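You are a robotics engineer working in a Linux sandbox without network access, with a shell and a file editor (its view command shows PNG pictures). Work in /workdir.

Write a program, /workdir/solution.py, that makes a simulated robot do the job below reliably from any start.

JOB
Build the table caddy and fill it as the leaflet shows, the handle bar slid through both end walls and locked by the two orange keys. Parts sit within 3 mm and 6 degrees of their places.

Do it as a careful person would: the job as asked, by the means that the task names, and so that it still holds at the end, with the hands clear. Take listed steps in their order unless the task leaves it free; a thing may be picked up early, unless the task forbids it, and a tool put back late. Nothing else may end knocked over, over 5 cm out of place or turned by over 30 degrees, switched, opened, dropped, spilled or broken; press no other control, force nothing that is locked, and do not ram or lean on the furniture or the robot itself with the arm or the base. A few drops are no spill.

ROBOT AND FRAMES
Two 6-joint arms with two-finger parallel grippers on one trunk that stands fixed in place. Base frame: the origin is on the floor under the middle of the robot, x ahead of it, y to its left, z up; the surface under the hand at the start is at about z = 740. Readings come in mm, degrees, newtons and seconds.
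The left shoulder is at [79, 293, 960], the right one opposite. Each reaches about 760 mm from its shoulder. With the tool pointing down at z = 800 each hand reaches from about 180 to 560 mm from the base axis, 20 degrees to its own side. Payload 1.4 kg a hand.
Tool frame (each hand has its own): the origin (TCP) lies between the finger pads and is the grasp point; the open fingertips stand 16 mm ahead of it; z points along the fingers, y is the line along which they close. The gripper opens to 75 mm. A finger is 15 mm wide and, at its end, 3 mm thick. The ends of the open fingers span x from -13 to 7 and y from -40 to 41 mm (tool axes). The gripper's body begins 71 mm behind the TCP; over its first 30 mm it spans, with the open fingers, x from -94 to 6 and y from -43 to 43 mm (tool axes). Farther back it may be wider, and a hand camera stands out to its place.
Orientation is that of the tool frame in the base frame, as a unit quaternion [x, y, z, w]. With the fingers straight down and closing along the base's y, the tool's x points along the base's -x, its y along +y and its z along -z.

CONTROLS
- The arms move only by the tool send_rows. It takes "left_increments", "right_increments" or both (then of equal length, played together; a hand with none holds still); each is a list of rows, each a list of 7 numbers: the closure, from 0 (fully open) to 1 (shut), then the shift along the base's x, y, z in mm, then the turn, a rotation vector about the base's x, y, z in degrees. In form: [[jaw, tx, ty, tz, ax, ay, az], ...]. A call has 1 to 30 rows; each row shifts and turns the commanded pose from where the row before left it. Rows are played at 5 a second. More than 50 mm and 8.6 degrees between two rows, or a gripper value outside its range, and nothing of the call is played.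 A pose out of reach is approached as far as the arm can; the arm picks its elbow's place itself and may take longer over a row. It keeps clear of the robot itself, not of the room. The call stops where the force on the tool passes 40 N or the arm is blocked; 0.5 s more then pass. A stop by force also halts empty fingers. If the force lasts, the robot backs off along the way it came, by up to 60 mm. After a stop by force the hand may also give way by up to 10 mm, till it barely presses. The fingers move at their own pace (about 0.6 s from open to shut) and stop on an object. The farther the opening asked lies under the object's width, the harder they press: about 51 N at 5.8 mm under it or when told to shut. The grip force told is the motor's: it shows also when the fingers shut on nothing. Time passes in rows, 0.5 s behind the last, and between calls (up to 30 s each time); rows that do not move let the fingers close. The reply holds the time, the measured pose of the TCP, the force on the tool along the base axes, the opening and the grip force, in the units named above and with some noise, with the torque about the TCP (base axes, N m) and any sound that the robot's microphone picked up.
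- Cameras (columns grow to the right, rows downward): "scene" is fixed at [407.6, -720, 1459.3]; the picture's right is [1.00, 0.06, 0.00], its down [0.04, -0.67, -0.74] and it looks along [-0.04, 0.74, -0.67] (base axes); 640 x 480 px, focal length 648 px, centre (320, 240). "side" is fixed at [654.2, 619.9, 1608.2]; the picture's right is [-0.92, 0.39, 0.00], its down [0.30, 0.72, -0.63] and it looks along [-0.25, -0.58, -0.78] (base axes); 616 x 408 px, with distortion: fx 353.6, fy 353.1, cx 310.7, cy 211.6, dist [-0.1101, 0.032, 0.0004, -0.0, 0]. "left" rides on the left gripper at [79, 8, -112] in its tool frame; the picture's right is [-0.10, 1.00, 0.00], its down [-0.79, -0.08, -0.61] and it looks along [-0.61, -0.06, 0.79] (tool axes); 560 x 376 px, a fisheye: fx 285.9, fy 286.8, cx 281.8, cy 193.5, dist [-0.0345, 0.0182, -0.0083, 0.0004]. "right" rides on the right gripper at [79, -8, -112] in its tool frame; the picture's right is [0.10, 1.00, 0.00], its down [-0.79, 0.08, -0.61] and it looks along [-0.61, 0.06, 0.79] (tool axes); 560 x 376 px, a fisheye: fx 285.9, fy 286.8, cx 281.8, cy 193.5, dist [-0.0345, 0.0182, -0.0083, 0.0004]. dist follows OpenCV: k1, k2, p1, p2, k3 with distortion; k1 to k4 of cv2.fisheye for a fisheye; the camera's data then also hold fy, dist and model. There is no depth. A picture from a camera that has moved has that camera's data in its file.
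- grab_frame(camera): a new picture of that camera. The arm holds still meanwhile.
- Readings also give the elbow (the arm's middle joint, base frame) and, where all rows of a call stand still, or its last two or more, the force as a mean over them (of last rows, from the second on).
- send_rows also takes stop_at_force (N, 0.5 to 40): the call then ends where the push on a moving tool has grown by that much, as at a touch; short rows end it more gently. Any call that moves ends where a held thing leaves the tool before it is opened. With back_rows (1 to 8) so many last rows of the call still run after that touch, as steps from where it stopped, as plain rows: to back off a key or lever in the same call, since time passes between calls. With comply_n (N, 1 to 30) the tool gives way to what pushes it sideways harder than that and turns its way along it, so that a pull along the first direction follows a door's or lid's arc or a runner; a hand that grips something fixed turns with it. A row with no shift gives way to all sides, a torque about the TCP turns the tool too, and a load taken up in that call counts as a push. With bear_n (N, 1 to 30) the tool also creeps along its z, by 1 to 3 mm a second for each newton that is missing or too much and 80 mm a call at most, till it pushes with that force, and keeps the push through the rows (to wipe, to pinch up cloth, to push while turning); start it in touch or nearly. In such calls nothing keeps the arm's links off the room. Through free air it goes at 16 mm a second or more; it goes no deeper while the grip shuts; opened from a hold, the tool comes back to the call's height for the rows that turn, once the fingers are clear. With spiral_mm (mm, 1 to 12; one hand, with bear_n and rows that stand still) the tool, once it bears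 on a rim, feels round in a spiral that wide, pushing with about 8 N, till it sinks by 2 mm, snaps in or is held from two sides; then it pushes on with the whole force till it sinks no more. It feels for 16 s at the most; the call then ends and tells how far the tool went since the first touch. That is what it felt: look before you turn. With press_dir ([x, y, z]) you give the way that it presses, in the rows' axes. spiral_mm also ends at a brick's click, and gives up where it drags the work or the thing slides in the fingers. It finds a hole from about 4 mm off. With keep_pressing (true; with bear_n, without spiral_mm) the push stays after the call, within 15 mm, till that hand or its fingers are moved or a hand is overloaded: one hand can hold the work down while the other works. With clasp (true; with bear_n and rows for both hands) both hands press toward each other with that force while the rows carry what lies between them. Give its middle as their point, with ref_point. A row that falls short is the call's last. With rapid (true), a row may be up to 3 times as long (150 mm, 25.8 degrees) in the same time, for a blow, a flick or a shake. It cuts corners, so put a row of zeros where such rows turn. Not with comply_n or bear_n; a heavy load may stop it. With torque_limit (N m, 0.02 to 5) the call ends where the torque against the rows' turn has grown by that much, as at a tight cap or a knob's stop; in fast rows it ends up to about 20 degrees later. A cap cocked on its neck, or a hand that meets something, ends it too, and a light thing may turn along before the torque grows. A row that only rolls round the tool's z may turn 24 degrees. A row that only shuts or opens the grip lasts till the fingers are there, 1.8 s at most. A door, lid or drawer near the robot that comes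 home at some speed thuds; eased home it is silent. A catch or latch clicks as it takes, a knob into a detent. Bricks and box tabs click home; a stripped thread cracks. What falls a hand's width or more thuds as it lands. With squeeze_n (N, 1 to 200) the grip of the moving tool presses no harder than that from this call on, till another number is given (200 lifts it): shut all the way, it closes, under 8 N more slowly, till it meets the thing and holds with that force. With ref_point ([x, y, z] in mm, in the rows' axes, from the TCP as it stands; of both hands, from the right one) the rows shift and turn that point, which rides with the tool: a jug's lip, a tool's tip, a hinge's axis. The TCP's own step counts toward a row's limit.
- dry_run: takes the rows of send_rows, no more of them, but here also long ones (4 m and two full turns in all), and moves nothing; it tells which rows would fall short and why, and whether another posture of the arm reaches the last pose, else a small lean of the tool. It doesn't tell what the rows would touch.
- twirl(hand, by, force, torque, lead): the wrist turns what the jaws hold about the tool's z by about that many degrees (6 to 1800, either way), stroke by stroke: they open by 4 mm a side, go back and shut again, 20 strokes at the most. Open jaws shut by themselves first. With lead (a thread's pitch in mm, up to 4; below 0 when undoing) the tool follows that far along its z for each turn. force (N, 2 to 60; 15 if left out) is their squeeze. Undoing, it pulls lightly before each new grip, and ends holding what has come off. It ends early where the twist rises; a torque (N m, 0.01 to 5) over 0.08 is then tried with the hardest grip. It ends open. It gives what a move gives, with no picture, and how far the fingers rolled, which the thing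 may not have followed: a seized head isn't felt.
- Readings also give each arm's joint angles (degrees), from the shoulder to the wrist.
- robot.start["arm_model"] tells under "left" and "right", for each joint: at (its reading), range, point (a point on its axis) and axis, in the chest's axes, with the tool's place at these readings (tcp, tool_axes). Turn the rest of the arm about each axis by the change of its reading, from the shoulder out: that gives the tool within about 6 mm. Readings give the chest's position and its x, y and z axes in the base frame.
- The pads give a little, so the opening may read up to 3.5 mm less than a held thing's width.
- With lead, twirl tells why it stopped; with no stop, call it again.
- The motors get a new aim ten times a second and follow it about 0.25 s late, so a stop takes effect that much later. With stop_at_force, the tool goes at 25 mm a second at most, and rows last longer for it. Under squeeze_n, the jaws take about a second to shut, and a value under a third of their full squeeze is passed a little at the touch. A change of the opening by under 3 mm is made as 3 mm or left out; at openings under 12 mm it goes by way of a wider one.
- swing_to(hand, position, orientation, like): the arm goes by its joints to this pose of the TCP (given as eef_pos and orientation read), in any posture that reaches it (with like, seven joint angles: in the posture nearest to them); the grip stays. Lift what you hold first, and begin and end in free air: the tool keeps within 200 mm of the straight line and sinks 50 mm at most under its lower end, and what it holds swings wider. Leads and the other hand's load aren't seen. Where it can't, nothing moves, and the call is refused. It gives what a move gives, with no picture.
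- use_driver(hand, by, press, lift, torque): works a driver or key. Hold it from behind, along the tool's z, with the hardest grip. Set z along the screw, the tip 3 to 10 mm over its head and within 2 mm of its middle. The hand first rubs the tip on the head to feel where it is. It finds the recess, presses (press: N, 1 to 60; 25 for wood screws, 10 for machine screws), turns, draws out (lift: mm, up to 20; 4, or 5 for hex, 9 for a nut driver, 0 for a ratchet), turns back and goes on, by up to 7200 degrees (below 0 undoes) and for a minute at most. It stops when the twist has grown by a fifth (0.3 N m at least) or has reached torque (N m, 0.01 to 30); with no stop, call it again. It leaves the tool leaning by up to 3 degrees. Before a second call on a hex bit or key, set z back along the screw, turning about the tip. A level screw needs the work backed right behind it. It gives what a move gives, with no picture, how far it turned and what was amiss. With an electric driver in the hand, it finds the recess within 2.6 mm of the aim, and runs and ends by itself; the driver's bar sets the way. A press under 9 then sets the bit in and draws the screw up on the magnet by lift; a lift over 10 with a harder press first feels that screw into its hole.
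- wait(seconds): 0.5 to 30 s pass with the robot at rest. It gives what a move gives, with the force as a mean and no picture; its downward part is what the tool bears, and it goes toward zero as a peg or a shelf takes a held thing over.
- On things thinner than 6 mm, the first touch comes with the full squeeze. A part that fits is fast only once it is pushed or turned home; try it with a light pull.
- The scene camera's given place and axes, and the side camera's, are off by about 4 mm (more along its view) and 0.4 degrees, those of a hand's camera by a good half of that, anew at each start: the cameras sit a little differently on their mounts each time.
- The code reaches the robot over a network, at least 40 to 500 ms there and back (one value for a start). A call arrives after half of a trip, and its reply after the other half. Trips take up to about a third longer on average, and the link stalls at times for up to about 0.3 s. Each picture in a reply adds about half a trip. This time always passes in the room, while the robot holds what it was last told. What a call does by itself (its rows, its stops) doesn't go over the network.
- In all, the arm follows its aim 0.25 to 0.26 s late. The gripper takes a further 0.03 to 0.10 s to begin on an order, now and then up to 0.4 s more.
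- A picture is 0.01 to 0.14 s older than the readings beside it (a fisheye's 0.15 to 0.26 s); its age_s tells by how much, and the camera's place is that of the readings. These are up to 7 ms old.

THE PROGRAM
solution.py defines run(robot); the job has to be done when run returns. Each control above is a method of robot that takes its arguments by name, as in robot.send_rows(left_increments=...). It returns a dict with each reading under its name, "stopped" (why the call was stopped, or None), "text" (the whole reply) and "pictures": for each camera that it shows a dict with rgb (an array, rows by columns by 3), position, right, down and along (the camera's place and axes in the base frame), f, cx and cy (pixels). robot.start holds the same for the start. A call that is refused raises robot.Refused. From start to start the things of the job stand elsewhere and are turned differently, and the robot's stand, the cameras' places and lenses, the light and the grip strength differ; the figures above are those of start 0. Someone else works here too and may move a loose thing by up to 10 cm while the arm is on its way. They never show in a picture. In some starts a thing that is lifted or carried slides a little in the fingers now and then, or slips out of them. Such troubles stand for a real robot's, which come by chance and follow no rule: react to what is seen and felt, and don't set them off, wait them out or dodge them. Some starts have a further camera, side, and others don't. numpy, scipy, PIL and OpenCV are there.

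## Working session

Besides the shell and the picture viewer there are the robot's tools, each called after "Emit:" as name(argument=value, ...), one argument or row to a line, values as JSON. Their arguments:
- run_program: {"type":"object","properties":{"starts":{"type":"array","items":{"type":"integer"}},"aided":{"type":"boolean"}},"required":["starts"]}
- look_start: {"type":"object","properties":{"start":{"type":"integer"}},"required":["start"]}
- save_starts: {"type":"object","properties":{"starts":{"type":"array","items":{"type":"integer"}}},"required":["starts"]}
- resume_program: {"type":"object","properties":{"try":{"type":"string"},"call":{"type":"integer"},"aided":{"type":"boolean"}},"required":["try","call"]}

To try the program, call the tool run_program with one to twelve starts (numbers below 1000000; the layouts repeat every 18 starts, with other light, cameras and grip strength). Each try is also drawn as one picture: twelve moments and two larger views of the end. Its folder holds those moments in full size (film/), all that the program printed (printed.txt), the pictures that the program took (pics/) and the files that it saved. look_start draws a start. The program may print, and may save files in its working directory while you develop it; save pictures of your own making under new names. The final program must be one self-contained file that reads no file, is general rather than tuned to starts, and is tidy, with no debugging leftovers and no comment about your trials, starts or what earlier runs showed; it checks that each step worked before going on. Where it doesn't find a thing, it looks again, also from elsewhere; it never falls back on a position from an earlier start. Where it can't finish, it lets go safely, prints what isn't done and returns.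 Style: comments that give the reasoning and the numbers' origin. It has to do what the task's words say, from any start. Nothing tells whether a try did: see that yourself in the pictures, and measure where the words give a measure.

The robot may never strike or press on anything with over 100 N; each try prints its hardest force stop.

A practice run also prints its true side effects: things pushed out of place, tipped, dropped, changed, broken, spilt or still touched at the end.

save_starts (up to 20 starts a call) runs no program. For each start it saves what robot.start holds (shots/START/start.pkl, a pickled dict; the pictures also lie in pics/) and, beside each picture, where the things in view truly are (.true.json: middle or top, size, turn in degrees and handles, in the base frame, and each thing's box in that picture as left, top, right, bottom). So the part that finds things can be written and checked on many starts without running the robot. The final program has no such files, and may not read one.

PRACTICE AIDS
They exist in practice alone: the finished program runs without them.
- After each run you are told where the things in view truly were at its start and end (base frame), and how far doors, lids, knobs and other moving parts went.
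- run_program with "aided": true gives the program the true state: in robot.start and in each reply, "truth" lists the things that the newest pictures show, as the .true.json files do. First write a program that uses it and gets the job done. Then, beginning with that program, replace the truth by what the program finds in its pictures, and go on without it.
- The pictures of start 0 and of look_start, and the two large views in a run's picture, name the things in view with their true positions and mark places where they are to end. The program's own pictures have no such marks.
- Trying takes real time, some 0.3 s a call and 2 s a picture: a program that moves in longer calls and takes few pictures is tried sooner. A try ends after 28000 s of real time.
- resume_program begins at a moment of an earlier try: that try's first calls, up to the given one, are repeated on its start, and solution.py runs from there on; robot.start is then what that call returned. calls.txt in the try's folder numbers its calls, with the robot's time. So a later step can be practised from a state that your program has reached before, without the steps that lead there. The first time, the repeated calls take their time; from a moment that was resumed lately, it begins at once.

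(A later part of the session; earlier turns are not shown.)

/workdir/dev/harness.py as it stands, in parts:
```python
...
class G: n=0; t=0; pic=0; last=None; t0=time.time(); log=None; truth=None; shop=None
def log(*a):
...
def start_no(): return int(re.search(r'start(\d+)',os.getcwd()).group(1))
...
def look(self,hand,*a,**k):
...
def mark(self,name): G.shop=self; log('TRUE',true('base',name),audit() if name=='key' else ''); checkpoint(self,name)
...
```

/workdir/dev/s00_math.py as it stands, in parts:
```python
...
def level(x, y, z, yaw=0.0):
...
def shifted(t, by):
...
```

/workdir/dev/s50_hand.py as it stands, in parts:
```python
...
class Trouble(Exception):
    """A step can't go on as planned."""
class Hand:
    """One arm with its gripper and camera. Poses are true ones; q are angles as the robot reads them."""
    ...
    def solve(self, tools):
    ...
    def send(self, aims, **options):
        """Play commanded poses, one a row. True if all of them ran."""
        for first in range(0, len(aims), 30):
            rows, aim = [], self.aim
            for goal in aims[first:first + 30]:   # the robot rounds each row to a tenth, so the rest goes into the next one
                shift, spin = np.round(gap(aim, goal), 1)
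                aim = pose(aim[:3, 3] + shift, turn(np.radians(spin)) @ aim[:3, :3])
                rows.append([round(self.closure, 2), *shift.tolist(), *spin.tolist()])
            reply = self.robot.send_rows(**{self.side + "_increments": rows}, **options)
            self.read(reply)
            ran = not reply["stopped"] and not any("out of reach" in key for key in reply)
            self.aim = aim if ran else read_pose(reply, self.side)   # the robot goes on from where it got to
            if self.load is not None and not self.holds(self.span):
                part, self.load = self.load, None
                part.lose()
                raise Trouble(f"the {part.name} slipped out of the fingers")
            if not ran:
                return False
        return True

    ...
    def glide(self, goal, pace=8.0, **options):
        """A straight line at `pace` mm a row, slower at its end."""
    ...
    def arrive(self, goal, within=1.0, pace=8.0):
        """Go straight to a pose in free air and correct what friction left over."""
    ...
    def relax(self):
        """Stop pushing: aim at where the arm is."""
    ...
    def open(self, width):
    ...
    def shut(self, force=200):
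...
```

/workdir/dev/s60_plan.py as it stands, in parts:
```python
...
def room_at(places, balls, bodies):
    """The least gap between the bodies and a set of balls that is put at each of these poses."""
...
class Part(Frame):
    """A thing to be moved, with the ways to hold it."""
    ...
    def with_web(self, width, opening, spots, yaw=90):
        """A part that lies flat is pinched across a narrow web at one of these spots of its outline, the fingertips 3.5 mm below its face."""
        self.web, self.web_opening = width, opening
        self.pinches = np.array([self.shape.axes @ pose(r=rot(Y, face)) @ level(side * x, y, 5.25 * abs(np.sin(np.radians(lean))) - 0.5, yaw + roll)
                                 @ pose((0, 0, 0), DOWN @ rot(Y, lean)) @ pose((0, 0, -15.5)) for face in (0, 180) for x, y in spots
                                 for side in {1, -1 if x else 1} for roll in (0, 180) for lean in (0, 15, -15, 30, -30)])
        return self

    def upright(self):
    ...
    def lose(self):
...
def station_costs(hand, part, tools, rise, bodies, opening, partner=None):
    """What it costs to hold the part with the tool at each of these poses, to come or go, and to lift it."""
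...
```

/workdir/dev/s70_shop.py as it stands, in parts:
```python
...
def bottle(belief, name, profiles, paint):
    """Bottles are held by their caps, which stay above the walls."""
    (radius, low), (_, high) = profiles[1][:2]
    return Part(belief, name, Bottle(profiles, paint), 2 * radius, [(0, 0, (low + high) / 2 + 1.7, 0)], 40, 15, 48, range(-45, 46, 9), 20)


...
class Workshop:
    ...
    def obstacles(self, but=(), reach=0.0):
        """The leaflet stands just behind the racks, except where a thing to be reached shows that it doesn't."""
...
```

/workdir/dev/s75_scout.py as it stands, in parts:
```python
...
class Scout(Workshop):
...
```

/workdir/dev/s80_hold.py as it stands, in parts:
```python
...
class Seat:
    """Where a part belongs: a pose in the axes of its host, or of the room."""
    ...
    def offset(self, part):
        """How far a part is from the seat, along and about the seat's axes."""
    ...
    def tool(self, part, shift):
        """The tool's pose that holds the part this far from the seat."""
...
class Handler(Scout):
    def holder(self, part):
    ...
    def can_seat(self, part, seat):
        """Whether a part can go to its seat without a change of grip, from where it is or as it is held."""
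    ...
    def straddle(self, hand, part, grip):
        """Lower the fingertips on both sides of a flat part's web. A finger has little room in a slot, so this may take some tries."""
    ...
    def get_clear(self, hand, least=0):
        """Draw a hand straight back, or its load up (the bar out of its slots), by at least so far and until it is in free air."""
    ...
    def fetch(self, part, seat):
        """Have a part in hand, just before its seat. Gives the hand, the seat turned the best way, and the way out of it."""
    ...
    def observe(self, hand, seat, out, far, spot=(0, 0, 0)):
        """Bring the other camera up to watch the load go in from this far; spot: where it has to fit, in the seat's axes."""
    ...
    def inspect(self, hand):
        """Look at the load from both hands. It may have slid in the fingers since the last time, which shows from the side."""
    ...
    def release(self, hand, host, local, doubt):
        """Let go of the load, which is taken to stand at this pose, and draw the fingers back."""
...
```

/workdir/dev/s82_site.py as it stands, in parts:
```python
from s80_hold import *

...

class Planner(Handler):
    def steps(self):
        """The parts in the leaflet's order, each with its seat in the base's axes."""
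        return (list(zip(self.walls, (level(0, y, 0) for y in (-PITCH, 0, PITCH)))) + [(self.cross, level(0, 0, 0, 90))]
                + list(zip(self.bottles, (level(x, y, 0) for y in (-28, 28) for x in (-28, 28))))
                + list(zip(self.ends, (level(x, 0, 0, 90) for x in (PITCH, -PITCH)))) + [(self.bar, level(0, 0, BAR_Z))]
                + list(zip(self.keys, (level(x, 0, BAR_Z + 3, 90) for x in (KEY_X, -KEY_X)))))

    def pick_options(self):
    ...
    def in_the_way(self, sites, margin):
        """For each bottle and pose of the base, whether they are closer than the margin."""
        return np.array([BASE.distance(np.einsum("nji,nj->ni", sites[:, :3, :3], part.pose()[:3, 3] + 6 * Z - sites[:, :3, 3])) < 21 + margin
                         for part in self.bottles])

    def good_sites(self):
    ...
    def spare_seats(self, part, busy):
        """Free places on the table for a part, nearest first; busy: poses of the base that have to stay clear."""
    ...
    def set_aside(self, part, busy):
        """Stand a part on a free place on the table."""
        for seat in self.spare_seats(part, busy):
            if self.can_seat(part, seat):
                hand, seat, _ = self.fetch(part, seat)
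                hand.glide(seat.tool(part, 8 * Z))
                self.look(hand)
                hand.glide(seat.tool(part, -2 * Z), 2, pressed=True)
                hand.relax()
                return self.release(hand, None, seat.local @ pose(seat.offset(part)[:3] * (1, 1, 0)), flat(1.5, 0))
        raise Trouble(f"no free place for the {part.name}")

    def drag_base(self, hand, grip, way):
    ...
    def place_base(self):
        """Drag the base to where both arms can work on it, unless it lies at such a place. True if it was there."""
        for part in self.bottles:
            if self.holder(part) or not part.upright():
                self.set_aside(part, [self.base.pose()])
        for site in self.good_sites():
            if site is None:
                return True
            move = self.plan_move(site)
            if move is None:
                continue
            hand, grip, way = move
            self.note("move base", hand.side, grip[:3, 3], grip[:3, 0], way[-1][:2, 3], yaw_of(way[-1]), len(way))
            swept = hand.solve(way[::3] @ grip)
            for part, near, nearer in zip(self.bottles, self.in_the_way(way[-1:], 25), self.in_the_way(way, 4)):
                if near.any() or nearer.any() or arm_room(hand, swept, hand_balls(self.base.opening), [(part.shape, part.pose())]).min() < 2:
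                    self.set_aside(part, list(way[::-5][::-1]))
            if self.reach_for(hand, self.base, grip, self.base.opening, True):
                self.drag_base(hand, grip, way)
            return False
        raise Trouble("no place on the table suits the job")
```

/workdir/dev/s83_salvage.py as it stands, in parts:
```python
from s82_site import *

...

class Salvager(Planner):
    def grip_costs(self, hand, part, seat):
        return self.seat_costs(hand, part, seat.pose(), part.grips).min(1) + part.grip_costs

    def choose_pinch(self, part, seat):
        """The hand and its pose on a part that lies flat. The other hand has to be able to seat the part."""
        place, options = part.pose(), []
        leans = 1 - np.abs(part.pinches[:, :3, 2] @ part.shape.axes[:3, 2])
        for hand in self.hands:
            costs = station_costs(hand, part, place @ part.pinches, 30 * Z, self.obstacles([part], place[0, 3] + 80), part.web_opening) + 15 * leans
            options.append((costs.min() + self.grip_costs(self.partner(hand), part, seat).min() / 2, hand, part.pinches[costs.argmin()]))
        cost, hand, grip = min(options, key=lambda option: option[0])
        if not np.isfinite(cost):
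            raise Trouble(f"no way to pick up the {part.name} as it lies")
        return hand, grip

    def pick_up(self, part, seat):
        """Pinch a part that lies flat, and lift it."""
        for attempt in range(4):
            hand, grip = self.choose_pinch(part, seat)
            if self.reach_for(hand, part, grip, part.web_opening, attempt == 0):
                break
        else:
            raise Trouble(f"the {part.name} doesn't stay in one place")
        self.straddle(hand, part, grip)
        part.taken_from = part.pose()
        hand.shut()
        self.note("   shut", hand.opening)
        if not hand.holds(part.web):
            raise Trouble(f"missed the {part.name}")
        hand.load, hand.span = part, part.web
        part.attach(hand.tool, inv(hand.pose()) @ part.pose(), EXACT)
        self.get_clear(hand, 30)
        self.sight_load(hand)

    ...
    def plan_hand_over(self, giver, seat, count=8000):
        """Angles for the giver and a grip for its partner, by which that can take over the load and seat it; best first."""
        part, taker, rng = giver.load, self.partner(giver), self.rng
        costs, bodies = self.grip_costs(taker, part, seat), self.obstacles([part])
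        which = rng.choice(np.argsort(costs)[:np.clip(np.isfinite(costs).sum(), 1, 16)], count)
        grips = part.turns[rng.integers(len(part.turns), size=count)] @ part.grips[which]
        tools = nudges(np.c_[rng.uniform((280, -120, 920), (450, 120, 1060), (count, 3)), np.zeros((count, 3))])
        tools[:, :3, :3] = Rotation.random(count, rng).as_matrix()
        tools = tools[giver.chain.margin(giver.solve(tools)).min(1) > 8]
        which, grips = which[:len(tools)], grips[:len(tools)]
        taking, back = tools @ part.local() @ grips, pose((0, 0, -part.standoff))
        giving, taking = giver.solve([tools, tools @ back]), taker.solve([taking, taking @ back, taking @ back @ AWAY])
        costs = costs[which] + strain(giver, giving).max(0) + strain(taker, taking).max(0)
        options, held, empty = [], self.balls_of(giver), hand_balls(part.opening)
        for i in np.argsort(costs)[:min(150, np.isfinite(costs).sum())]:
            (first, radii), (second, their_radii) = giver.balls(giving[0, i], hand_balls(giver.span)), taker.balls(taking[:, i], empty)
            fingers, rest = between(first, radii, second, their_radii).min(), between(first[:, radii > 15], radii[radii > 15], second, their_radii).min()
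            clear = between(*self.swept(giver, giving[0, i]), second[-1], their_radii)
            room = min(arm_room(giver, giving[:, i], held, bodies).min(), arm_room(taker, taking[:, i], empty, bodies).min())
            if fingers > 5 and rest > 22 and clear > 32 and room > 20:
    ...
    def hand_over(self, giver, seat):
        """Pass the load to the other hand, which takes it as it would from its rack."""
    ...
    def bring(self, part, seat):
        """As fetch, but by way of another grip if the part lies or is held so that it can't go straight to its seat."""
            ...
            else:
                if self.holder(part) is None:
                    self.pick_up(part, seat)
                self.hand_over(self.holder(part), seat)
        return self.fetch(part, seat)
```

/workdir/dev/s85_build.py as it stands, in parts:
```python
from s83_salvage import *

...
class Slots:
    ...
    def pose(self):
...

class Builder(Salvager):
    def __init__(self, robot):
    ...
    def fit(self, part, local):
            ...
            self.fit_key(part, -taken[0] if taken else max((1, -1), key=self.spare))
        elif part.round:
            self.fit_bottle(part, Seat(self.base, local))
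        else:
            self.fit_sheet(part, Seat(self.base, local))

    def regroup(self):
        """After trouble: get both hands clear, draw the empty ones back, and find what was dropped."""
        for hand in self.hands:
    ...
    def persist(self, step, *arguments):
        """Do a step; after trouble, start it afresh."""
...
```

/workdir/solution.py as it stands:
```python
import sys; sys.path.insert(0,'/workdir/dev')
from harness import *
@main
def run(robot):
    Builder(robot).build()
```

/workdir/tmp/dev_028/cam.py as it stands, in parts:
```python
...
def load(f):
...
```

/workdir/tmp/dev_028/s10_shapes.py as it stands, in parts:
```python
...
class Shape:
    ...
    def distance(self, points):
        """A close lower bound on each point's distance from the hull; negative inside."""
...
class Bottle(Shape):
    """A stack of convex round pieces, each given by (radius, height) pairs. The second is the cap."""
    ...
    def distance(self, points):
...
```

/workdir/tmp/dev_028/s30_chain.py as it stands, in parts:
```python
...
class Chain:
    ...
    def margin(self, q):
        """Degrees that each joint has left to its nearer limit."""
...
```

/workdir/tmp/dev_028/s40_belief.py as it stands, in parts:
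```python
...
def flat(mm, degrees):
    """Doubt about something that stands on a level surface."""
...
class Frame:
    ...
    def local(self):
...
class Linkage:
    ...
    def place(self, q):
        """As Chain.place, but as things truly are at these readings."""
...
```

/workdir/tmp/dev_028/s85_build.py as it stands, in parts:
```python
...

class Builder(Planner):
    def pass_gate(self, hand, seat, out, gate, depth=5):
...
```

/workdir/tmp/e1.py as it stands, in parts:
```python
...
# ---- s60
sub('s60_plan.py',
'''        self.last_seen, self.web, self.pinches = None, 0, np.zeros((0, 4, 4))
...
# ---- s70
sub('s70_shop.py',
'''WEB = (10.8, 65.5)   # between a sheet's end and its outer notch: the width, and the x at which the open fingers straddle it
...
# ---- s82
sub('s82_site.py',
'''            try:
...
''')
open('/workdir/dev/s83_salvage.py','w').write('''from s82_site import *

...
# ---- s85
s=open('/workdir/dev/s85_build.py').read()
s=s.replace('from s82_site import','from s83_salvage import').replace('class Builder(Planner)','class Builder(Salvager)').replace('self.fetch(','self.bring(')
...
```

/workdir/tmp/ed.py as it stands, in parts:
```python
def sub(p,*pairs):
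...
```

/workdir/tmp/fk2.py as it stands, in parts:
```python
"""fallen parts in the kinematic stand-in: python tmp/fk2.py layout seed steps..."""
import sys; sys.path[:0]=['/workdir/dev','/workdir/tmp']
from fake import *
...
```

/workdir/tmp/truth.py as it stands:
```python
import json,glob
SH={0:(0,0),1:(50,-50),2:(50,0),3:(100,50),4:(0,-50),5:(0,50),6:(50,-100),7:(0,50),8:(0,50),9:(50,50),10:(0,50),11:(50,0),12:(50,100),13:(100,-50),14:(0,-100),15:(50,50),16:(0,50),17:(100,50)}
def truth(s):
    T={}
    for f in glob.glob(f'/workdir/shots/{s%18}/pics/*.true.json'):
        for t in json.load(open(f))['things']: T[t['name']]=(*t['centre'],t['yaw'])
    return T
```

```bash
cd /workdir; cat tmp/f1.txt | tail -12; cat > tmp/e2.py <<'EOF'
import sys,os; sys.path.insert(0,'/workdir/tmp')
from ed import sub
os.chdir('/workdir/dev'); os.rename('s83_salvage.py','s81_salvage.py')
sub('s81_salvage.py','from s82_site import','from s80_hold import','class Salvager(Planner)','class Salvager(Handler)',
'''        leans = 1 - np.abs(part.pinches[:, :3, 2] @ part.shape.axes[:3, 2])
''','',
'''            costs = station_costs(hand, part, place @ part.pinches, 30 * Z, self.obstacles([part], place[0, 3] + 80), part.web_opening) + 15 * leans
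''','''            costs = station_costs(hand, part, place @ part.pinches, 30 * Z, self.obstacles([part], place[0, 3] + 80), part.web_opening)
            costs += part.pinch_costs
''',
'''        self.straddle(hand, part, grip)
        part.taken_from = part.pose()
        hand.shut()
''','''        if part.round:
            hand.arrive(part.pose() @ grip, 1.5)
        else:
            self.straddle(hand, part, grip)
        part.taken_from = part.pose()
        hand.shut(part.force)
''',
'''            if part.round:
                self.set_aside(part, [self.base.pose()])
            else:
                if self.holder(part) is None:
                    self.pick_up(part, seat)
                self.hand_over(self.holder(part), seat)
''','''            if self.holder(part) is None:
                self.pick_up(part, seat)
            self.hand_over(self.holder(part), seat)
''',
'''        tools = tools[giver.chain.margin(giver.solve(tools)).min(1) > 8]
''','''        tools = tools[giver.chain.margin(giver.solve(tools)).min(1) > 8]
        if part.round:   # a bottle isn't to be turned on its head
            tools = tools[(tools @ part.local())[:, 2, 2] > 0]
''')
sub('s82_site.py','from s80_hold import','from s81_salvage import','class Planner(Handler)','class Planner(Salvager)',
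'''        return np.array([BASE.distance(np.einsum("nji,nj->ni", sites[:, :3, :3], part.pose()[:3, 3] + 6 * Z - sites[:, :3, 3])) < 21 + margin
                         for part in self.bottles])
''','''        axes = [put(part.pose(), np.outer((0, 35, 70), Z)) * (1, 1, 0) + (TABLE + 6) * Z for part in self.bottles]   # it may lie on its side
        return np.array([room_at(np.linalg.inv(sites), np.c_[axis, np.full(3, 21)], [(BASE, np.eye(4))]) < margin for axis in axes])
''',
'''        for seat in self.spare_seats(part, busy):
            if self.can_seat(part, seat):
                hand, seat, _ = self.fetch(part, seat)
                hand.glide(seat.tool(part, 8 * Z))
                self.look(hand)
                hand.glide(seat.tool(part, -2 * Z), 2, pressed=True)
                hand.relax()
                return self.release(hand, None, seat.local @ pose(seat.offset(part)[:3] * (1, 1, 0)), flat(1.5, 0))
        raise Trouble(f"no free place for the {part.name}")
''','''        seats = self.spare_seats(part, busy)
        if not seats:
            raise Trouble(f"no free place for the {part.name}")
        hand, seat, _ = self.bring(part, next((seat for seat in seats if self.can_seat(part, seat)), seats[0]))
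        hand.glide(seat.tool(part, 8 * Z))
        self.look(hand)
        hand.glide(seat.tool(part, -2 * Z), 2, pressed=True)
        hand.relax()
        self.release(hand, None, seat.local @ pose(seat.offset(part)[:3] * (1, 1, 0)), flat(1.5, 0))
''',
'''            if self.holder(part) or not part.upright():
''','''            if self.holder(part):
''')
sub('s85_build.py','from s83_salvage import','from s82_site import','class Builder(Salvager)','class Builder(Planner)')
sub('s60_plan.py',
'''        """A part that lies flat is pinched across a narrow web at one of these spots of its outline, the fingertips 3.5 mm below its face."""
        self.web, self.web_opening = width, opening
        self.pinches = np.array([self.shape.axes @ pose(r=rot(Y, face)) @ level(side * x, y, 5.25 * abs(np.sin(np.radians(lean))) - 0.5, yaw + roll)
                                 @ pose((0, 0, 0), DOWN @ rot(Y, lean)) @ pose((0, 0, -15.5)) for face in (0, 180) for x, y in spots
                                 for side in {1, -1 if x else 1} for roll in (0, 180) for lean in (0, 15, -15, 30, -30)])
        return self
''','''        """A sheet that lies flat is pinched across a narrow web at one of these spots of its outline, the fingertips 3.5 mm below its face."""
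        spots = [self.shape.axes @ pose(r=rot(Y, face)) @ level(side * x, y, -0.5, yaw) for face in (0, 180) for x, y in spots for side in (1, -1)]
        return self.with_pinches(width, opening, spots)

    def with_pinches(self, width, opening, spots):
        """spots: poses of the fingertips' lowest point, z away from what the part lies on and y across the web."""
        leans = np.arange(-40, 41, 10)
        tools = [level(0, 0, 5.25 * abs(np.sin(np.radians(lean))), roll) @ pose(r=DOWN @ rot(Y, lean)) @ pose((0, 0, -15.5))
                 for roll in (0, 180) for lean in leans]
        self.web, self.web_opening = width, opening
        self.pinches, self.pinch_costs = np.array([spot @ tool for spot in spots for tool in tools]), np.tile((leans / 20) ** 2, 2 * len(spots))
        return self
''')
sub('s70_shop.py',
'''    """Bottles are held by their caps, which stay above the walls."""''','''    """Bottles are held by their caps, which stay above the walls; one that lies on its side may be taken by its body first."""''',
'''    return Part(belief, name, Bottle(profiles, paint), 2 * radius, [(0, 0, (low + high) / 2 + 1.7, 0)], 40, 15, 48, range(-45, 46, 9), 20)
''','''    part = Part(belief, name, Bottle(profiles, paint), 2 * radius, [(0, 0, (low + high) / 2 + 1.7, 0)], 40, 15, 48, range(-45, 46, 9), 20)
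    return part.with_pinches(42, 62, [spin @ pose((-8, 0, 28), rot(Y, 90)) for spin in part.turns])
''')
EOF
python tmp/e2.py; export OMP_NUM_THREADS=1; (python tmp/fk2.py 0 1 4 5 6 7 10 11 > tmp/f1.txt 2>&1 &) ; python tmp/fk2.py 3 1 1 3 5 7 9 10 11; sleep 15; cat tmp/f1.txt
```

```text
0 0 side wall [333. 221.] base [450.  62.] ok cpu 3 robot 74
0 0 side wall [287. 161.] base [450.  62.] ok cpu 3 robot 69
0 3 cross divider [302.  99.] base [450.  62.] ok cpu 4 robot 78
0 3 cross divider [258. -83.] base [450.  62.] ok cpu 19 robot 78
0 4 salt shaker [345. 123.] base [450.  62.] ok cpu 7 robot 47
0 4 salt shaker [323. 390.] base [450.  62.] FAILED no free place for the salt shaker cpu 0 robot 0
0 6 sauce bottle [241. -20.] base [450.  62.] ok cpu 2 robot 45
0 6 sauce bottle [315. -16.] base [450.  62.] FAILED no free place for the sauce bottle cpu 0 robot 0
0 8 end wall [ 233. -259.] base [450.  62.] ok cpu 29 robot 87
3 1 tabbed divider [459. 204.] base [375.  92.] ok cpu 4 robot 73
3 1 tabbed divider [483. 188.] base [375.  92.] ok cpu 4 robot 70
3 3 cross divider [ 349. -140.] base [375.  92.] ok cpu 5 robot 74
3 3 cross divider [492.  43.] base [375.  92.] ok cpu 14 robot 77
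3 5 pepper shaker [363. 209.] base [375.  92.] ok cpu 6 robot 69
3 5 pepper shaker [336. 382.] base [375.  92.] ok cpu 7 robot 47
3 7 mustard bottle [443. 210.] base [375.  92.] ok cpu 6 robot 46
3 7 mustard bottle [460. 181.] base [375.  92.] ok cpu 4 robot 46
3 9 end wall [563.  49.] base [375.  92.] ok cpu 4 robot 84
3 9 end wall [549. 105.] base [375.  92.] ok cpu 4 robot 82
3 10 handle bar [338. -18.] base [375.  92.] ok cpu 7 robot 88
     TOUCH  right cradle 0.3 glide close_on
3 10 handle bar [357. -73.] base [375.  92.] FAILED no way to pass the handle bar to the other hand cpu 2 robot 19
3 11 key [ 410. -168.] base [375.  92.] ok cpu 2 robot 75
3 11 key [ 430. -223.] base [375.  92.] FAILED no way to pick up the key as it lies cpu 0 robot 0
0 4 salt shaker [354. 252.] base [450.  62.] ok cpu 5 robot 45
0 4 salt shaker [333. 248.] base [450.  62.] ok cpu 3 robot 70
0 5 pepper shaker [345. 220.] base [450.  62.] ok cpu 3 robot 78
0 5 pepper shaker [378. 163.] base [450.  62.] ok cpu 4 robot 78
0 6 sauce bottle [324.  73.] base [450.  62.] ok cpu 2 robot 45
0 6 sauce bottle [324.  12.] base [450.  62.] ok cpu 4 robot 76
0 7 mustard bottle [504. 447.] base [450.  62.] ok cpu 3 robot 46
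0 7 mustard bottle [497. 376.] base [450.  62.] ok cpu 6 robot 46
0 10 handle bar [286. -87.] base [450.  62.] ok cpu 10 robot 88
0 10 handle bar [330. -54.] base [450.  62.] ok cpu 10 robot 90
00 8 end wall [248. -27.] base [450.  62.] ok cpu 135 robot 83
0 10 handle bar [325. -37.] base [450.  62.] FAILED no way to pass the handle bar to the other hand cpu 1 robot 17
0 10 handle bar [337. -17.] base [450.  62.] ok cpu 7 robot 89
0 11 key [404. -19.] base [450.  62.] FAILED no way to pick up the key as it lies cpu 0 robot 0
0 11 key [ 337. -210.] base [450.  62.] ok cpu 3 robot 78
```

```bash
cd /workdir; cat >> dev/harness.py <<'EOF'

# ---- deliberate drops, to practise the recovery
class D: armed=None; rng=np.random.default_rng(0)
_send=Hand.send
def send(self,aims,**k):
    if D.armed and self.load is not None and sys._getframe(2).f_code.co_name=='travel':
        D.armed=None; n=int(D.rng.uniform(0.15,0.85)*len(aims)); log('DROP',self.load.name,'row',n,'of',len(aims))
        r=self.robot; count=[0]
        class P:
            def send_rows(s,**kw):
                rows=kw[self.side+'_increments']
                for row in rows:
                    count[0]+=1
                    if n<count[0]<=n+3: row[0]=round(1-(self.span+8)/WIDE,2)
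                return r.send_rows(**kw)
        self.robot=P()
        try: return _send(self,aims,**k)
        finally: self.robot=r
    return _send(self,aims,**k)
Hand.send=send
def versus(w,p):
    c=put(p.pose()@p.shape.axes,p.shape.box.mean(0)); T=[t for t in G.truth or [] if p.name in t['name']]
    if not T: return 'no truth'
    t=min(T,key=lambda t:np.linalg.norm(t['centre']-c))
    return 'belief %s tilt %.0f | truth %s yaw %s tilt %s'%(np.round(c,1),np.degrees(np.arccos(np.clip(p.pose()[2,2],-1,1))),t['centre'],t['yaw'],t.get('tilt'))
_rec=Scout.recover
def recover(self,thing):
    _rec(self,thing); log('FOUND',thing.name,versus(self,thing))
Scout.recover=recover
EOF
cat > tmp/drops.py <<'EOF'
import sys; sys.path.insert(0,'/workdir/dev')
from harness import *
ORDERS=[[0,11,4,10],[8,6,3,12],[5,1,11,9],[10,7,12,2]]
@main
def run(robot):
    s=start_no(); D.rng=np.random.default_rng(s)
    w=Builder(robot); w.persist(w.survey); w.mark('survey')
    for k in ORDERS[s%4]:
        part,local=w.steps()[k]
        seat=Seat(None,level(340,20,752,-45)@local) if not part.round else Seat(w.base,local)
        if not part.round: seat=Seat(None,shifted(seat.local,(0,0,0 if k>9 else 40)))
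        try:
            D.armed=True
            try: w.bring(part,seat)
            except Trouble as e: log('TROUBLE',e)
            w.regroup()
            hand,st,out=w.bring(part,seat)
            w.observe(hand,st,out,part.entry+12); w.inspect(hand); log('SALVAGED',versus(w,part))
            D.armed=True
            try: w.go(hand,hand.solve(level(400,330 if hand.side=='left' else -200,900)@pose(r=DOWN)))
            except Trouble as e: log('TROUBLE',e)
            w.regroup()
        except Trouble as e:
            log('GAVE UP',e); D.armed=None
            for h in w.hands:
                if h.load is not None: p,h.load=h.load,None; p.lose(); h.open(60)
                try: w.get_clear(h)
                except Trouble: pass
            part.last_seen=None
        w.mark(part.name)
EOF
cp tmp/drops.py solution.py
```

```text
(no output)
```

Emit:
run_program(
  starts=[20,21,22,23],
  aided=true,
)

```text
start 20: the program ran to its end; ended at 479 s after 254 calls; force stops 0; side effects: none; picture: runs/031_start20/film.png
truly, at the start (base frame, mm): caddy base middle [353.0, 31.0, 746.0], turned 130.0 degrees; side wall middle [475.0, 250.0, 778.0], turned -90.0 degrees; side wall middle [565.0, 250.0, 778.0], turned -90.0 degrees; tabbed divider middle [520.0, 250.0, 778.0], turned -90.0 degrees; cross divider middle [475.0, -155.0, 770.0], turned -90.0 degrees; end wall middle [520.0, -155.0, 815.0], turned -90.0 degrees; end wall middle [565.0, -155.0, 815.0], turned -90.0 degrees; handle bar middle [375.0, -130.0, 758.0], turned -90.0 degrees; orange key middle [413.0, -295.0, 770.0], turned -90.0 degrees; orange key middle [457.0, -295.0, 770.0], turned -90.0 degrees; salt shaker middle [546.0, 404.0, 780.0], turned 41.0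 degrees; pepper shaker middle [622.0, 245.0, 780.0], turned 137.0 degrees; sauce bottle middle [357.0, 231.0, 791.0], turned 12.0 degrees; mustard bottle middle [398.0, 323.0, 791.0], turned -6.0 degrees; leaflet middle [708.0, -44.0, 873.0], turned -83.0 degrees
truly, at the end (base frame, mm): caddy base middle [353.0, 31.0, 746.0], turned 130.0 degrees; side wall middle [306.0, -111.0, 745.0], turned -52.0 degrees; side wall middle [565.0, 250.0, 778.0], turned -90.0 degrees; tabbed divider middle [520.0, 250.0, 778.0], turned -90.0 degrees; cross divider middle [475.0, -155.0, 770.0], turned -90.0 degrees; end wall middle [520.0, -155.0, 815.0], turned -90.0 degrees; end wall middle [565.0, -155.0, 815.0], turned -90.0 degrees; handle bar middle [375.0, -130.0, 758.0], turned -90.0 degrees; orange key middle [422.0, -240.0, 764.0], turned -68.0 degrees; orange key middle [457.0, -295.0, 770.0], turned -90.0 degrees; salt shaker middle [382.0, 265.0, 761.0], turned -120.0 degrees; pepper shaker middle [622.0, 245.0, 780.0], turned 137.0 degrees; sauce bottle middle [347.0, 220.0, 791.0], turned 16.0 degrees; mustard bottle middle [398.0, 323.0, 791.0], turned -6.0 degrees; red letter v middle [415.0, -540.0, 783.0], turned -90.0 degrees

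start 21: the program ran to its end; ended at 673 s after 326 calls; force stops 0; side effects: cd key1 on the floor; picture: runs/031_start21/film.png
truly, at the start (base frame, mm): caddy base middle [480.0, 111.0, 746.0], turned -34.0 degrees; side wall middle [525.0, 300.0, 778.0], turned -90.0 degrees; side wall middle [615.0, 300.0, 778.0], turned -90.0 degrees; tabbed divider middle [570.0, 300.0, 778.0], turned -90.0 degrees; cross divider middle [525.0, -105.0, 770.0], turned -90.0 degrees; end wall middle [570.0, -105.0, 815.0], turned -90.0 degrees; end wall middle [615.0, -105.0, 815.0], turned -90.0 degrees; handle bar middle [425.0, -80.0, 758.0], turned -90.0 degrees; orange key middle [463.0, -245.0, 770.0], turned -90.0 degrees; orange key middle [507.0, -245.0, 770.0], turned -90.0 degrees; salt shaker middle [652.0, 84.0, 780.0], turned 158.0 degrees; pepper shaker middle [417.0, 509.0, 780.0], turned 44.0 degrees; sauce bottle middle [627.0, 473.0, 791.0], turned -154.0 degrees; mustard bottle middle [433.0, 304.0, 791.0], turned -62.0 degrees; red letter v middle [465.0, -490.0, 783.0], turned -90.0 degrees; red letter s middle [465.0, -550.0, 783.0], turned -90.0 degrees
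truly, at the end (base frame, mm): caddy base middle [480.0, 111.0, 746.0], turned -34.0 degrees; side wall middle [525.0, 300.0, 778.0], turned -90.0 degrees; side wall middle [616.0, 300.0, 778.0], turned -90.0 degrees; tabbed divider middle [570.0, 300.0, 778.0], turned -90.0 degrees; cross divider middle [402.0, 269.0, 743.0], turned 138.0 degrees; end wall middle [378.0, -241.0, 743.0], turned -154.0 degrees; end wall middle [615.0, -105.0, 815.0], turned -90.0 degrees; handle bar middle [318.0, -110.0, 743.0], turned -20.0 degrees; orange key middle [463.0, -245.0, 770.0], turned -90.0 degrees; orange key middle [324.0, 28.0, 3.0], turned 8.0 degrees; salt shaker middle [652.0, 84.0, 780.0], turned 158.0 degrees; pepper shaker middle [417.0, 509.0, 780.0], turned 44.0 degrees; sauce bottle middle [594.0, 308.0, 825.0], turned 77.0 degrees; mustard bottle middle [442.0, 315.0, 791.0], turned -68.0 degrees; red letter v middle [465.0, -490.0, 783.0], turned -90.0 degrees; red letter i middle [525.0, -490.0, 783.0], turned -90.0 degrees

start 22: the program ran to its end; ended at 469 s after 251 calls; force stops 0; side effects: none; picture: runs/031_start22/film.png
truly, at the start (base frame, mm): caddy base middle [339.0, 6.0, 746.0], turned 180.0 degrees; side wall middle [425.0, 200.0, 778.0], turned -90.0 degrees; side wall middle [515.0, 200.0, 778.0], turned -90.0 degrees; tabbed divider middle [470.0, 200.0, 778.0], turned -90.0 degrees; cross divider middle [425.0, -205.0, 770.0], turned -90.0 degrees; end wall middle [470.0, -205.0, 815.0], turned -90.0 degrees; end wall middle [515.0, -205.0, 815.0], turned -90.0 degrees; handle bar middle [325.0, -180.0, 758.0], turned -90.0 degrees; orange key middle [363.0, -345.0, 770.0], turned -90.0 degrees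; orange key middle [407.0, -345.0, 770.0], turned -90.0 degrees; salt shaker middle [255.0, 154.0, 780.0], turned 157.0 degrees; pepper shaker middle [354.0, 388.0, 780.0], turned 112.0 degrees; sauce bottle middle [256.0, 274.0, 791.0], turned 112.0 degrees; mustard bottle middle [429.0, 376.0, 791.0], turned -60.0 degrees; leaflet middle [723.0, 84.0, 873.0], turned -96.0 degrees
truly, at the end (base frame, mm): caddy base middle [339.0, 6.0, 746.0], turned 180.0 degrees; side wall middle [425.0, 200.0, 778.0], turned -90.0 degrees; side wall middle [515.0, 200.0, 778.0], turned -90.0 degrees; tabbed divider middle [374.0, -84.0, 758.0], turned 137.0 degrees; cross divider middle [425.0, -206.0, 770.0], turned -90.0 degrees; end wall middle [470.0, -205.0, 815.0], turned -90.0 degrees; end wall middle [600.0, 199.0, 762.0], turned 4.0 degrees; handle bar middle [325.0, -180.0, 758.0], turned -90.0 degrees; orange key middle [378.0, -143.0, 743.0], turned 53.0 degrees; orange key middle [407.0, -345.0, 770.0], turned -90.0 degrees; salt shaker middle [255.0, 154.0, 780.0], turned 157.0 degrees; pepper shaker middle [379.0, 305.0, 761.0], turned -9.0 degrees; sauce bottle middle [256.0, 274.0, 791.0], turned 112.0 degrees; mustard bottle middle [429.0, 376.0, 791.0], turned -60.0 degrees; leaflet middle [729.0, 81.0, 873.0], turned -97.0 degrees; red letter v middle [365.0, -590.0, 783.0], turned -90.0 degrees

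start 23: the program ran to its end; ended at 574 s after 283 calls; force stops 0; side effects: none; picture: runs/031_start23/film.png
truly, at the start (base frame, mm): caddy base middle [488.0, 89.0, 746.0], turned 88.0 degrees; side wall middle [425.0, 300.0, 778.0], turned -90.0 degrees; side wall middle [515.0, 300.0, 778.0], turned -90.0 degrees; tabbed divider middle [470.0, 300.0, 778.0], turned -90.0 degrees; cross divider middle [425.0, -105.0, 770.0], turned -90.0 degrees; end wall middle [470.0, -105.0, 815.0], turned -90.0 degrees; end wall middle [515.0, -105.0, 815.0], turned -90.0 degrees; handle bar middle [325.0, -80.0, 758.0], turned -90.0 degrees; orange key middle [363.0, -245.0, 770.0], turned -90.0 degrees; orange key middle [407.0, -245.0, 770.0], turned -90.0 degrees; salt shaker middle [319.0, 196.0, 780.0], turned 36.0 degrees; pepper shaker middle [288.0, 388.0, 780.0], turned 34.0 degrees; sauce bottle middle [323.0, 79.0, 791.0], turned -144.0 degrees; mustard bottle middle [345.0, 312.0, 791.0], turned 61.0 degrees; red letter v middle [365.0, -490.0, 783.0], turned -90.0 degrees; red letter i middle [425.0, -490.0, 783.0], turned -90.0 degrees
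truly, at the end (base frame, mm): caddy base middle [488.0, 89.0, 746.0], turned 88.0 degrees; side wall middle [425.0, 300.0, 778.0], turned -90.0 degrees; side wall middle [334.0, -97.0, 754.0], turned 160.0 degrees; tabbed divider middle [470.0, 301.0, 778.0], turned -90.0 degrees; cross divider middle [425.0, -105.0, 770.0], turned -90.0 degrees; end wall middle [470.0, -105.0, 815.0], turned -90.0 degrees; end wall middle [515.0, -105.0, 815.0], turned -90.0 degrees; handle bar middle [308.0, -185.0, 743.0], turned 179.0 degrees; orange key middle [363.0, -245.0, 770.0], turned -90.0 degrees; orange key middle [407.0, -245.0, 770.0], turned -90.0 degrees; salt shaker middle [319.0, 196.0, 781.0], turned 36.0 degrees; pepper shaker middle [288.0, 388.0, 780.0], turned 34.0 degrees; sauce bottle middle [323.0, 79.0, 791.0], turned -144.0 degrees; mustard bottle middle [365.0, 25.0, 761.0], turned -122.0 degrees; red letter v middle [365.0, -490.0, 783.0], turned -90.0 degrees; red letter i middle [425.0, -490.0, 783.0], turned -90.0 degrees
```

```bash
cd /workdir; for s in 20 21 22 23; do echo == $s; grep -E "DROP|TROUBLE|TRUTH|FOUND|GAVE|SALV|hand over|pinch|shut|Error|STOPPED|real |fallen" runs/031_start$s/log.txt | cut -c1-170; done
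```

```text
== 20
[30 54s]    shut 5.4
[31 56s] DROP side wall row 6 of 18
[32 61s] TROUBLE the side wall slipped out of the fingers
[56 98s] TRUTH side wall [401 162 750] y-101.0 t86; side wall [565 250 778] y-90.0 t0;
[56 98s]    fallen [(2.51, array([379.77, 164.4 , 752.93])), (2.51, array([382.77, 165.68, 750.12])), (2.5, array([425.95, 158.33, 747.28])), (2.5, array([424.08, 157.09,
[56 98s] FOUND side wall belief [404.2 160.2 749.9] tilt 85 | truth [401.0, 162.0, 750.0] yaw -101.0 tilt 86
[65 124s] pinch (array([ 0.74,  2.51, -0.43]), array([ 0.02,  0.04, -0.14]))
[66 126s]    shut 9.8
[69 129s] hand over left [-14.64  24.38  73.26  76.46  36.39 -71.11] [-1.39  0.   30.9 ] [ 0.14 -0.   -0.99] 73
[85 155s]    shut 5.4 F [-0.2, -0.5, -1.1]
[94 175s] SALVAGED belief [299.8 -19.9 832. ] tilt 0 | truth [297.0, -18.0, 832.0] yaw -45.0 tilt 0
[94 175s] DROP side wall row 6 of 13
[95 178s] TROUBLE the side wall slipped out of the fingers
[119 216s] TRUTH side wall [ 306 -111  745] y-52.0 t91; side wall [565 250 778] y-90.0 t0;
[119 216s]    fallen [(1.73, array([326.1 , -99.96, 746.47])), (1.73, array([326.03, -99.91, 747.3 ])), (1.72, array([324.33, -98.41, 748.11])), (1.72, array([324.89, -99
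[119 216s] FOUND side wall belief [ 309.9 -113.8  745.3] tilt 90 | truth [306.0, -111.0, 745.0] yaw -52.0 tilt 91
[129 240s]    shut 5.1
[130 243s] DROP key row 5 of 23
[131 248s] TROUBLE the key slipped out of the fingers
[155 284s] TRUTH orange key [ 422 -240  764] y-68.0 t0; orange key [ 457 -295  770] y-90.0 t0;
[155 284s]    fallen [(0.01, array([389.53,  41.8 , 741.86])), (0.0, array([374.5 , -10.56, 742.66])), (0.0, array([399.83,  14.86, 742.77])), (0.0, array([396.95, -13.82
[170 317s] GAVE UP the right hand can't reach
[183 336s]    shut 34.0
[184 338s] DROP salt shaker row 12 of 24
[185 344s] TROUBLE the salt shaker slipped out of the fingers
[209 380s] TRUTH orange key [ 422 -240  764] y-68.0 t0; orange key [ 457 -295  770] y-90.0 t0; salt shaker [382 265 761] y-120.0 t90;
[209 380s]    fallen [(0.34, array([484.45, 239.95, 761.37])), (0.31, array([484.39, 281.84, 763.21])), (0.31, array([469.05, 192.41, 786.38])), (0.31, array([166.49, -70
[209 380s] FOUND salt shaker belief [483.5 201.7 768.7] tilt 87 | truth [382.0, 265.0, 761.0] yaw -120.0 tilt 90
[233 430s] TRUTH orange key [ 422 -240  764] y-68.0 t0; orange key [ 457 -295  770] y-90.0 t0;
[233 430s]    fallen [(0.33, array([484.6 , 239.48, 763.26])), (0.33, array([484.  , 241.89, 765.25])), (0.33, array([483.77, 239.72, 764.25])), (0.32, array([456.64, 210
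[233 430s] FOUND salt shaker belief [483.6 202.8 770.1] tilt 86 | truth [382.0, 265.0, 761.0] yaw -120.0 tilt 90
[245 462s]    shut 0.0
[245 462s] GAVE UP missed the salt shaker
[248 467s] TROUBLE no way to pick up the handle bar as it lies
[252 477s] GAVE UP no way to pick up the handle bar as it lies
[254 479s] real 458 s
== 21
[32 62s]    shut 5.6
[33 65s] DROP end wall row 11 of 16
[34 69s] TROUBLE the end wall slipped out of the fingers
[58 109s] TRUTH end wall [449  42 759] y-141.0 t92; end wall [ 615 -105  815] y-90.0 t0;
[58 109s]    fallen [(2.49, array([468.47,  77.73, 753.31])), (2.49, array([469.04,  77.63, 752.37])), (2.49, array([482.29,  79.4 , 753.33])), (2.49, array([483.38,  79.
[58 109s] FOUND end wall belief [442.2  34.4 759.2] tilt 92 | truth [449.0, 42.0, 759.0] yaw -141.0 tilt 92
[70 141s] pinch (array([-0.24,  2.36,  0.15]), array([-0.19,  0.1 , -0.  ]))
[71 143s]    shut 9.8
[74 147s] hand over left [-21.94  28.07  78.48  58.19  53.75 -81.84] [ -2.76   0.   122.61] [ 0.28  0.   -0.96] 11
[87 175s]    shut 5.6 F [1.2, 0.3, -1.0]
[96 199s] SALVAGED belief [379.9 -19.6 951.1] tilt 3 | truth [387.0, -11.0, 951.0] yaw -135.0 tilt 2
[96 199s] DROP end wall row 8 of 15
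[97 204s] TROUBLE the end wall slipped out of the fingers
[121 246s] TRUTH end wall [ 378 -241  743] y-154.0 t90; end wall [ 615 -105  815] y-90.0 t0;
[121 246s]    fallen [(2.16, array([ 346.52, -184.52,  741.06])), (2.12, array([ 346.08, -182.2 ,  742.48])), (2.12, array([ 346.2 , -182.89,  742.95])), (2.09, array([ 3
[121 246s] FOUND end wall belief [ 373.3 -248.2  744.3] tilt 90 | truth [378.0, -241.0, 743.0] yaw -154.0 tilt 90
[130 273s]    shut 28.7
[131 275s] DROP sauce bottle row 12 of 19
[132 280s] TROUBLE the sauce bottle slipped out of the fingers
[156 321s] TRUTH sauce bottle [593 311 824] y78.0 t97;
[156 321s]    fallen [(0.76, array([617.4 , 304.21, 819.04])), (0.76, array([617.85, 303.9 , 818.94])), (0.76, array([617.87, 303.74, 818.95])), (0.76, array([617.43, 304
[156 321s] FOUND sauce bottle belief [567.3 308.9 825.1] tilt 82 | truth [593.0, 311.0, 824.0] yaw 78.0 tilt 97
[173 359s]    shut 40.6
[173 359s] GAVE UP missed the sauce bottle
[185 378s]    shut 5.2
[186 381s] DROP cross divider row 2 of 14
[187 384s] TROUBLE the cross divider slipped out of the fingers
[211 429s] TRUTH cross divider [482 -89 743] y-91.0 t90;
[211 429s]    fallen [(1.24, array([520.02, -96.85, 743.93])), (1.23, array([461.35, -96.24, 740.29])), (1.23, array([519.78, -97.06, 743.89])), (1.23, array([520.87, -96
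[211 429s] FOUND cross divider belief [480.2 -94.7 742.8] tilt 92 | truth [482.0, -89.0, 743.0] yaw -91.0 tilt 90
[222 457s] pinch (array([-0.81,  1.89,  0.16]), array([-0.02, -0.03,  0.05]))
[223 458s]    shut 9.4
[226 463s] hand over right [ 37.41  35.32  63.38  47.41 -46.02  76.57] [16.39  0.   43.9 ] [-0.14  0.   -0.99] 71
[239 489s]    shut 5.2 F [1.1, 0.3, -0.3]
[248 513s] SALVAGED belief [339.4  21.9 875.8] tilt 1 | truth [342.0, 30.0, 876.0] yaw 45.0 tilt 1
[248 513s] DROP cross divider row 14 of 25
[249 520s] TROUBLE the cross divider slipped out of the fingers
[273 562s] TRUTH cross divider [402 269 743] y138.0 t90;
[273 562s]    fallen [(2.57, array([383.6 , 243.92, 740.31])), (2.57, array([384.84, 243.43, 741.24])), (2.56, array([384.03, 243.35, 741.83])), (2.55, array([384.27, 242
[273 562s] FOUND cross divider belief [397.4 262.4 741.7] tilt 90 | truth [402.0, 269.0, 743.0] yaw 138.0 tilt 90
[283 587s]    shut 4.9
[284 590s] DROP key row 14 of 17
[285 594s] TROUBLE the key slipped out of the fingers
[309 635s] TRUTH orange key [ 463 -245  770] y-90.0 t0; orange key [324  28   3] y8.0 t90;
[309 635s]    fallen [(0.0, array([ -8.84,  41.73, 743.55])), (0.0, array([437.72, 150.27, 743.  ])), (0.0, array([420.03, 101.75, 743.  ])), (0.0, array([-77.13, 162.81,
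[324 669s] GAVE UP the right hand can't reach
[326 672s] real 635 s
== 22
[32 54s]    shut 33.7
[33 56s] DROP pepper shaker row 9 of 24
[34 61s] TROUBLE the pepper shaker slipped out of the fingers
[58 98s] TRUTH pepper shaker [379 305 761] y-9.0 t90;
[58 98s]    fallen [(0.48, array([136.5 , 162.82, 807.02])), (0.44, array([ 81.22, 152.52, 816.14])), (0.44, array([134.75,  88.46, 802.76])), (0.44, array([136.97,  31.4
[58 98s] FOUND pepper shaker belief [137.1 125.1 805.9] tilt 92 | truth [379.0, 305.0, 761.0] yaw -9.0 tilt 90
[58 98s] GAVE UP no way to pick up the pepper shaker as it lies
[72 128s]    shut 5.4
[73 130s] DROP tabbed divider row 5 of 19
[74 135s] TROUBLE the tabbed divider slipped out of the fingers
[98 172s] TRUTH tabbed divider [380  97 752] y-32.0 t82;
[98 172s]    fallen [(2.27, array([360.86,  80.91, 755.29])), (2.27, array([361.62,  81.71, 752.49])), (2.26, array([361.28,  82.05, 754.43])), (2.25, array([361.43,  80.
[98 172s] FOUND tabbed divider belief [371.9  99.5 752. ] tilt 81 | truth [380.0, 97.0, 752.0] yaw -32.0 tilt 82
[107 197s] pinch (array([-0.43,  2.58, -1.03]), array([ 0.04,  0.06, -0.1 ]))
[108 198s]    shut 9.9
[111 202s] hand over left [-50.31  33.17  47.39  76.8   37.16  44.24] [ 2.76  0.   30.61] [-0.28  0.   -0.96] 53
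[126 228s]    shut 5.4 F [0.8, -0.4, -1.0]
[136 255s] SALVAGED belief [338.9  18.4 832.5] tilt 2 | truth [346.0, 17.0, 833.0] yaw 135.0 tilt 1
[136 255s] DROP tabbed divider row 3 of 16
[137 259s] TROUBLE the tabbed divider slipped out of the fingers
[161 296s] TRUTH tabbed divider [374 -84 758] y137.0 t90;
[161 296s]    fallen [(1.94, array([ 358.61, -112.67,  752.47])), (1.93, array([ 358.9 , -112.18,  754.11])), (1.92, array([ 359.43, -113.48,  754.03])), (1.87, array([ 3
[161 296s] FOUND tabbed divider belief [ 407.1 -119.2  760. ] tilt 89 | truth [374.0, -84.0, 758.0] yaw 137.0 tilt 90
[169 319s]    shut 5.1
[170 322s] DROP key row 13 of 23
[171 327s] TROUBLE the key slipped out of the fingers
[195 363s] TRUTH orange key [ 378 -143  743] y53.0 t90; orange key [ 407 -345  770] y-90.0 t0;
[195 363s]    fallen [(1.85, array([ 378.25, -141.95,  741.09])), (1.76, array([ 348.28, -132.87,  742.01])), (1.76, array([ 348.56, -132.01,  741.5 ])), (1.76, array([ 3
[195 363s] FOUND key belief [ 371.  -140.8  742.3] tilt 89 | truth [378.0, -143.0, 743.0] yaw 53.0 tilt 90
[195 363s] GAVE UP no way to pick up the key as it lies
[208 390s]    shut 5.8
[209 393s] DROP end wall row 10 of 22
[210 398s] TROUBLE the end wall slipped out of the fingers
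[234 434s] TRUTH end wall [ 470 -205  815] y-90.0 t0; end wall [598 200 765] y7.0 t103;
[234 434s]    fallen [(2.38, array([546.09, 218.61, 743.51])), (2.38, array([546.48, 218.96, 743.3 ])), (2.37, array([545.  , 216.91, 743.72])), (2.37, array([545.96, 217
[234 434s] FOUND end wall belief [589.  200.8 765.3] tilt 103 | truth [598.0, 200.0, 765.0] yaw 7.0 tilt 103
[247 464s] pinch (array([ 1.1 ,  1.12, -2.11]), array([-0.43,  0.2 , -0.15]))
[248 465s]    shut 0.0
[248 465s] GAVE UP missed the end wall
[251 469s] real 464 s
== 23
[29 51s]    shut 15.1
[30 54s] DROP handle bar row 17 of 27
[31 61s] TROUBLE the handle bar slipped out of the fingers
[55 97s] TRUTH handle bar [368 -95 775] y162.0 t22;
[55 97s]    fallen [(2.11, array([365.6 , -95.22, 772.61])), (2.1, array([365.75, -95.08, 773.09])), (2.1, array([367.93, -95.5 , 772.9 ])), (2.09, array([368.16, -95.38,
[55 97s] FOUND handle bar belief [369.1 -95.9 774.1] tilt 22 | truth [368.0, -95.0, 775.0] yaw 162.0 tilt 22
[66 122s]    shut 15.0
[73 139s] SALVAGED belief [450.7 -91.4 892.5] tilt 9 | truth [451.0, -90.0, 893.0] yaw 135.0 tilt 10
[73 139s] DROP handle bar row 8 of 14
[74 143s] TROUBLE the handle bar slipped out of the fingers
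[98 180s] TRUTH handle bar [ 308 -185  743] y179.0 t0;
[98 180s]    fallen [(1.85, array([ 304.61, -186.33,  742.33])), (1.83, array([ 304.97, -185.87,  741.95])), (1.83, array([ 304.39, -186.41,  742.56])), (1.83, array([ 30
[98 180s] FOUND handle bar belief [ 306.5 -186.   742.1] tilt 2 | truth [308.0, -185.0, 743.0] yaw 179.0 tilt 0
[108 205s]    shut 29.1
[109 207s] DROP mustard bottle row 5 of 21
[110 212s] TROUBLE the mustard bottle slipped out of the fingers
[134 249s] TRUTH mustard bottle [375 222 761] y3.0 t90;
[134 249s]    fallen [(0.65, array([378.65, 271.71, 758.55])), (0.64, array([378.92, 271.8 , 758.36])), (0.6, array([378.61, 270.21, 758.59])), (0.6, array([379.92, 270.1
[134 249s] FOUND mustard bottle belief [376.8 220.5 761.6] tilt 90 | truth [375.0, 222.0, 761.0] yaw 3.0 tilt 90
[146 280s]    shut 28.9
[153 297s] SALVAGED belief [510.9  59.7 857.6] tilt 1 | truth [511.0, 62.0, 858.0] yaw 95.0 tilt 1
[154 310s] TROUBLE no free way for the right hand
[157 319s] TROUBLE no free way for the right hand
[160 328s] GAVE UP no free way for the right hand
[173 353s]    shut 5.3
[175 361s] DROP side wall row 4 of 18
[176 366s] TROUBLE the side wall slipped out of the fingers
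[200 401s] TRUTH side wall [425 300 778] y-90.0 t0; side wall [507 232 761] y-97.0 t90; mustard bottle [365  25 761] y-122.0 t90;
[200 401s]    fallen [(2.15, array([488.28, 235.39, 761.23])), (2.13, array([488.71, 235.6 , 760.74])), (2.13, array([487.28, 234.29, 762.29])), (2.13, array([489.01, 235
[200 401s] FOUND side wall belief [508.6 229.5 761.2] tilt 89 | truth [507.0, 232.0, 761.0] yaw -97.0 tilt 90
[220 440s] TRUTH mustard bottle [365  25 761] y-122.0 t90;
[220 440s]    fallen [(0.6, array([408.62,  -2.5 , 759.74])), (0.59, array([407.95,  -2.41, 758.55])), (0.59, array([408.34,  -4.09, 759.49])), (0.57, array([408.28,  -0.
[220 440s] FOUND mustard bottle belief [365.3  24.2 761.6] tilt 89 | truth [365.0, 25.0, 761.0] yaw -122.0 tilt 90
[229 465s] pinch (array([0.4 , 5.42, 1.2 ]), array([0.26, 0.11, 0.01]))
[230 466s]    shut 9.7
[233 472s] hand over left [-21.47  18.3   82.52  57.71  47.13 -86.93] [ 0.  0. 31.] [ 0.  0. -1.] 33
[248 503s]    shut 5.3 F [-0.2, -0.1, -0.5]
[258 530s] SALVAGED belief [377.7  57.5 830.7] tilt 1 | truth [377.0, 59.0, 831.0] yaw 135.0 tilt 1
[258 530s] DROP side wall row 13 of 22
[259 537s] TROUBLE the side wall slipped out of the fingers
[283 574s] TRUTH side wall [425 300 778] y-90.0 t0; side wall [334 -97 754] y160.0 t73;
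[283 574s]    fallen [(2.3, array([341.77, -80.35, 747.24])), (2.3, array([341.53, -80.03, 747.99])), (2.29, array([341.42, -79.49, 747.49])), (2.28, array([342.43, -80.2
[283 574s] FOUND side wall belief [334.1 -97.4 753. ] tilt 73 | truth [334.0, -97.0, 754.0] yaw 160.0 tilt 73
[283 574s] real 593 s
```

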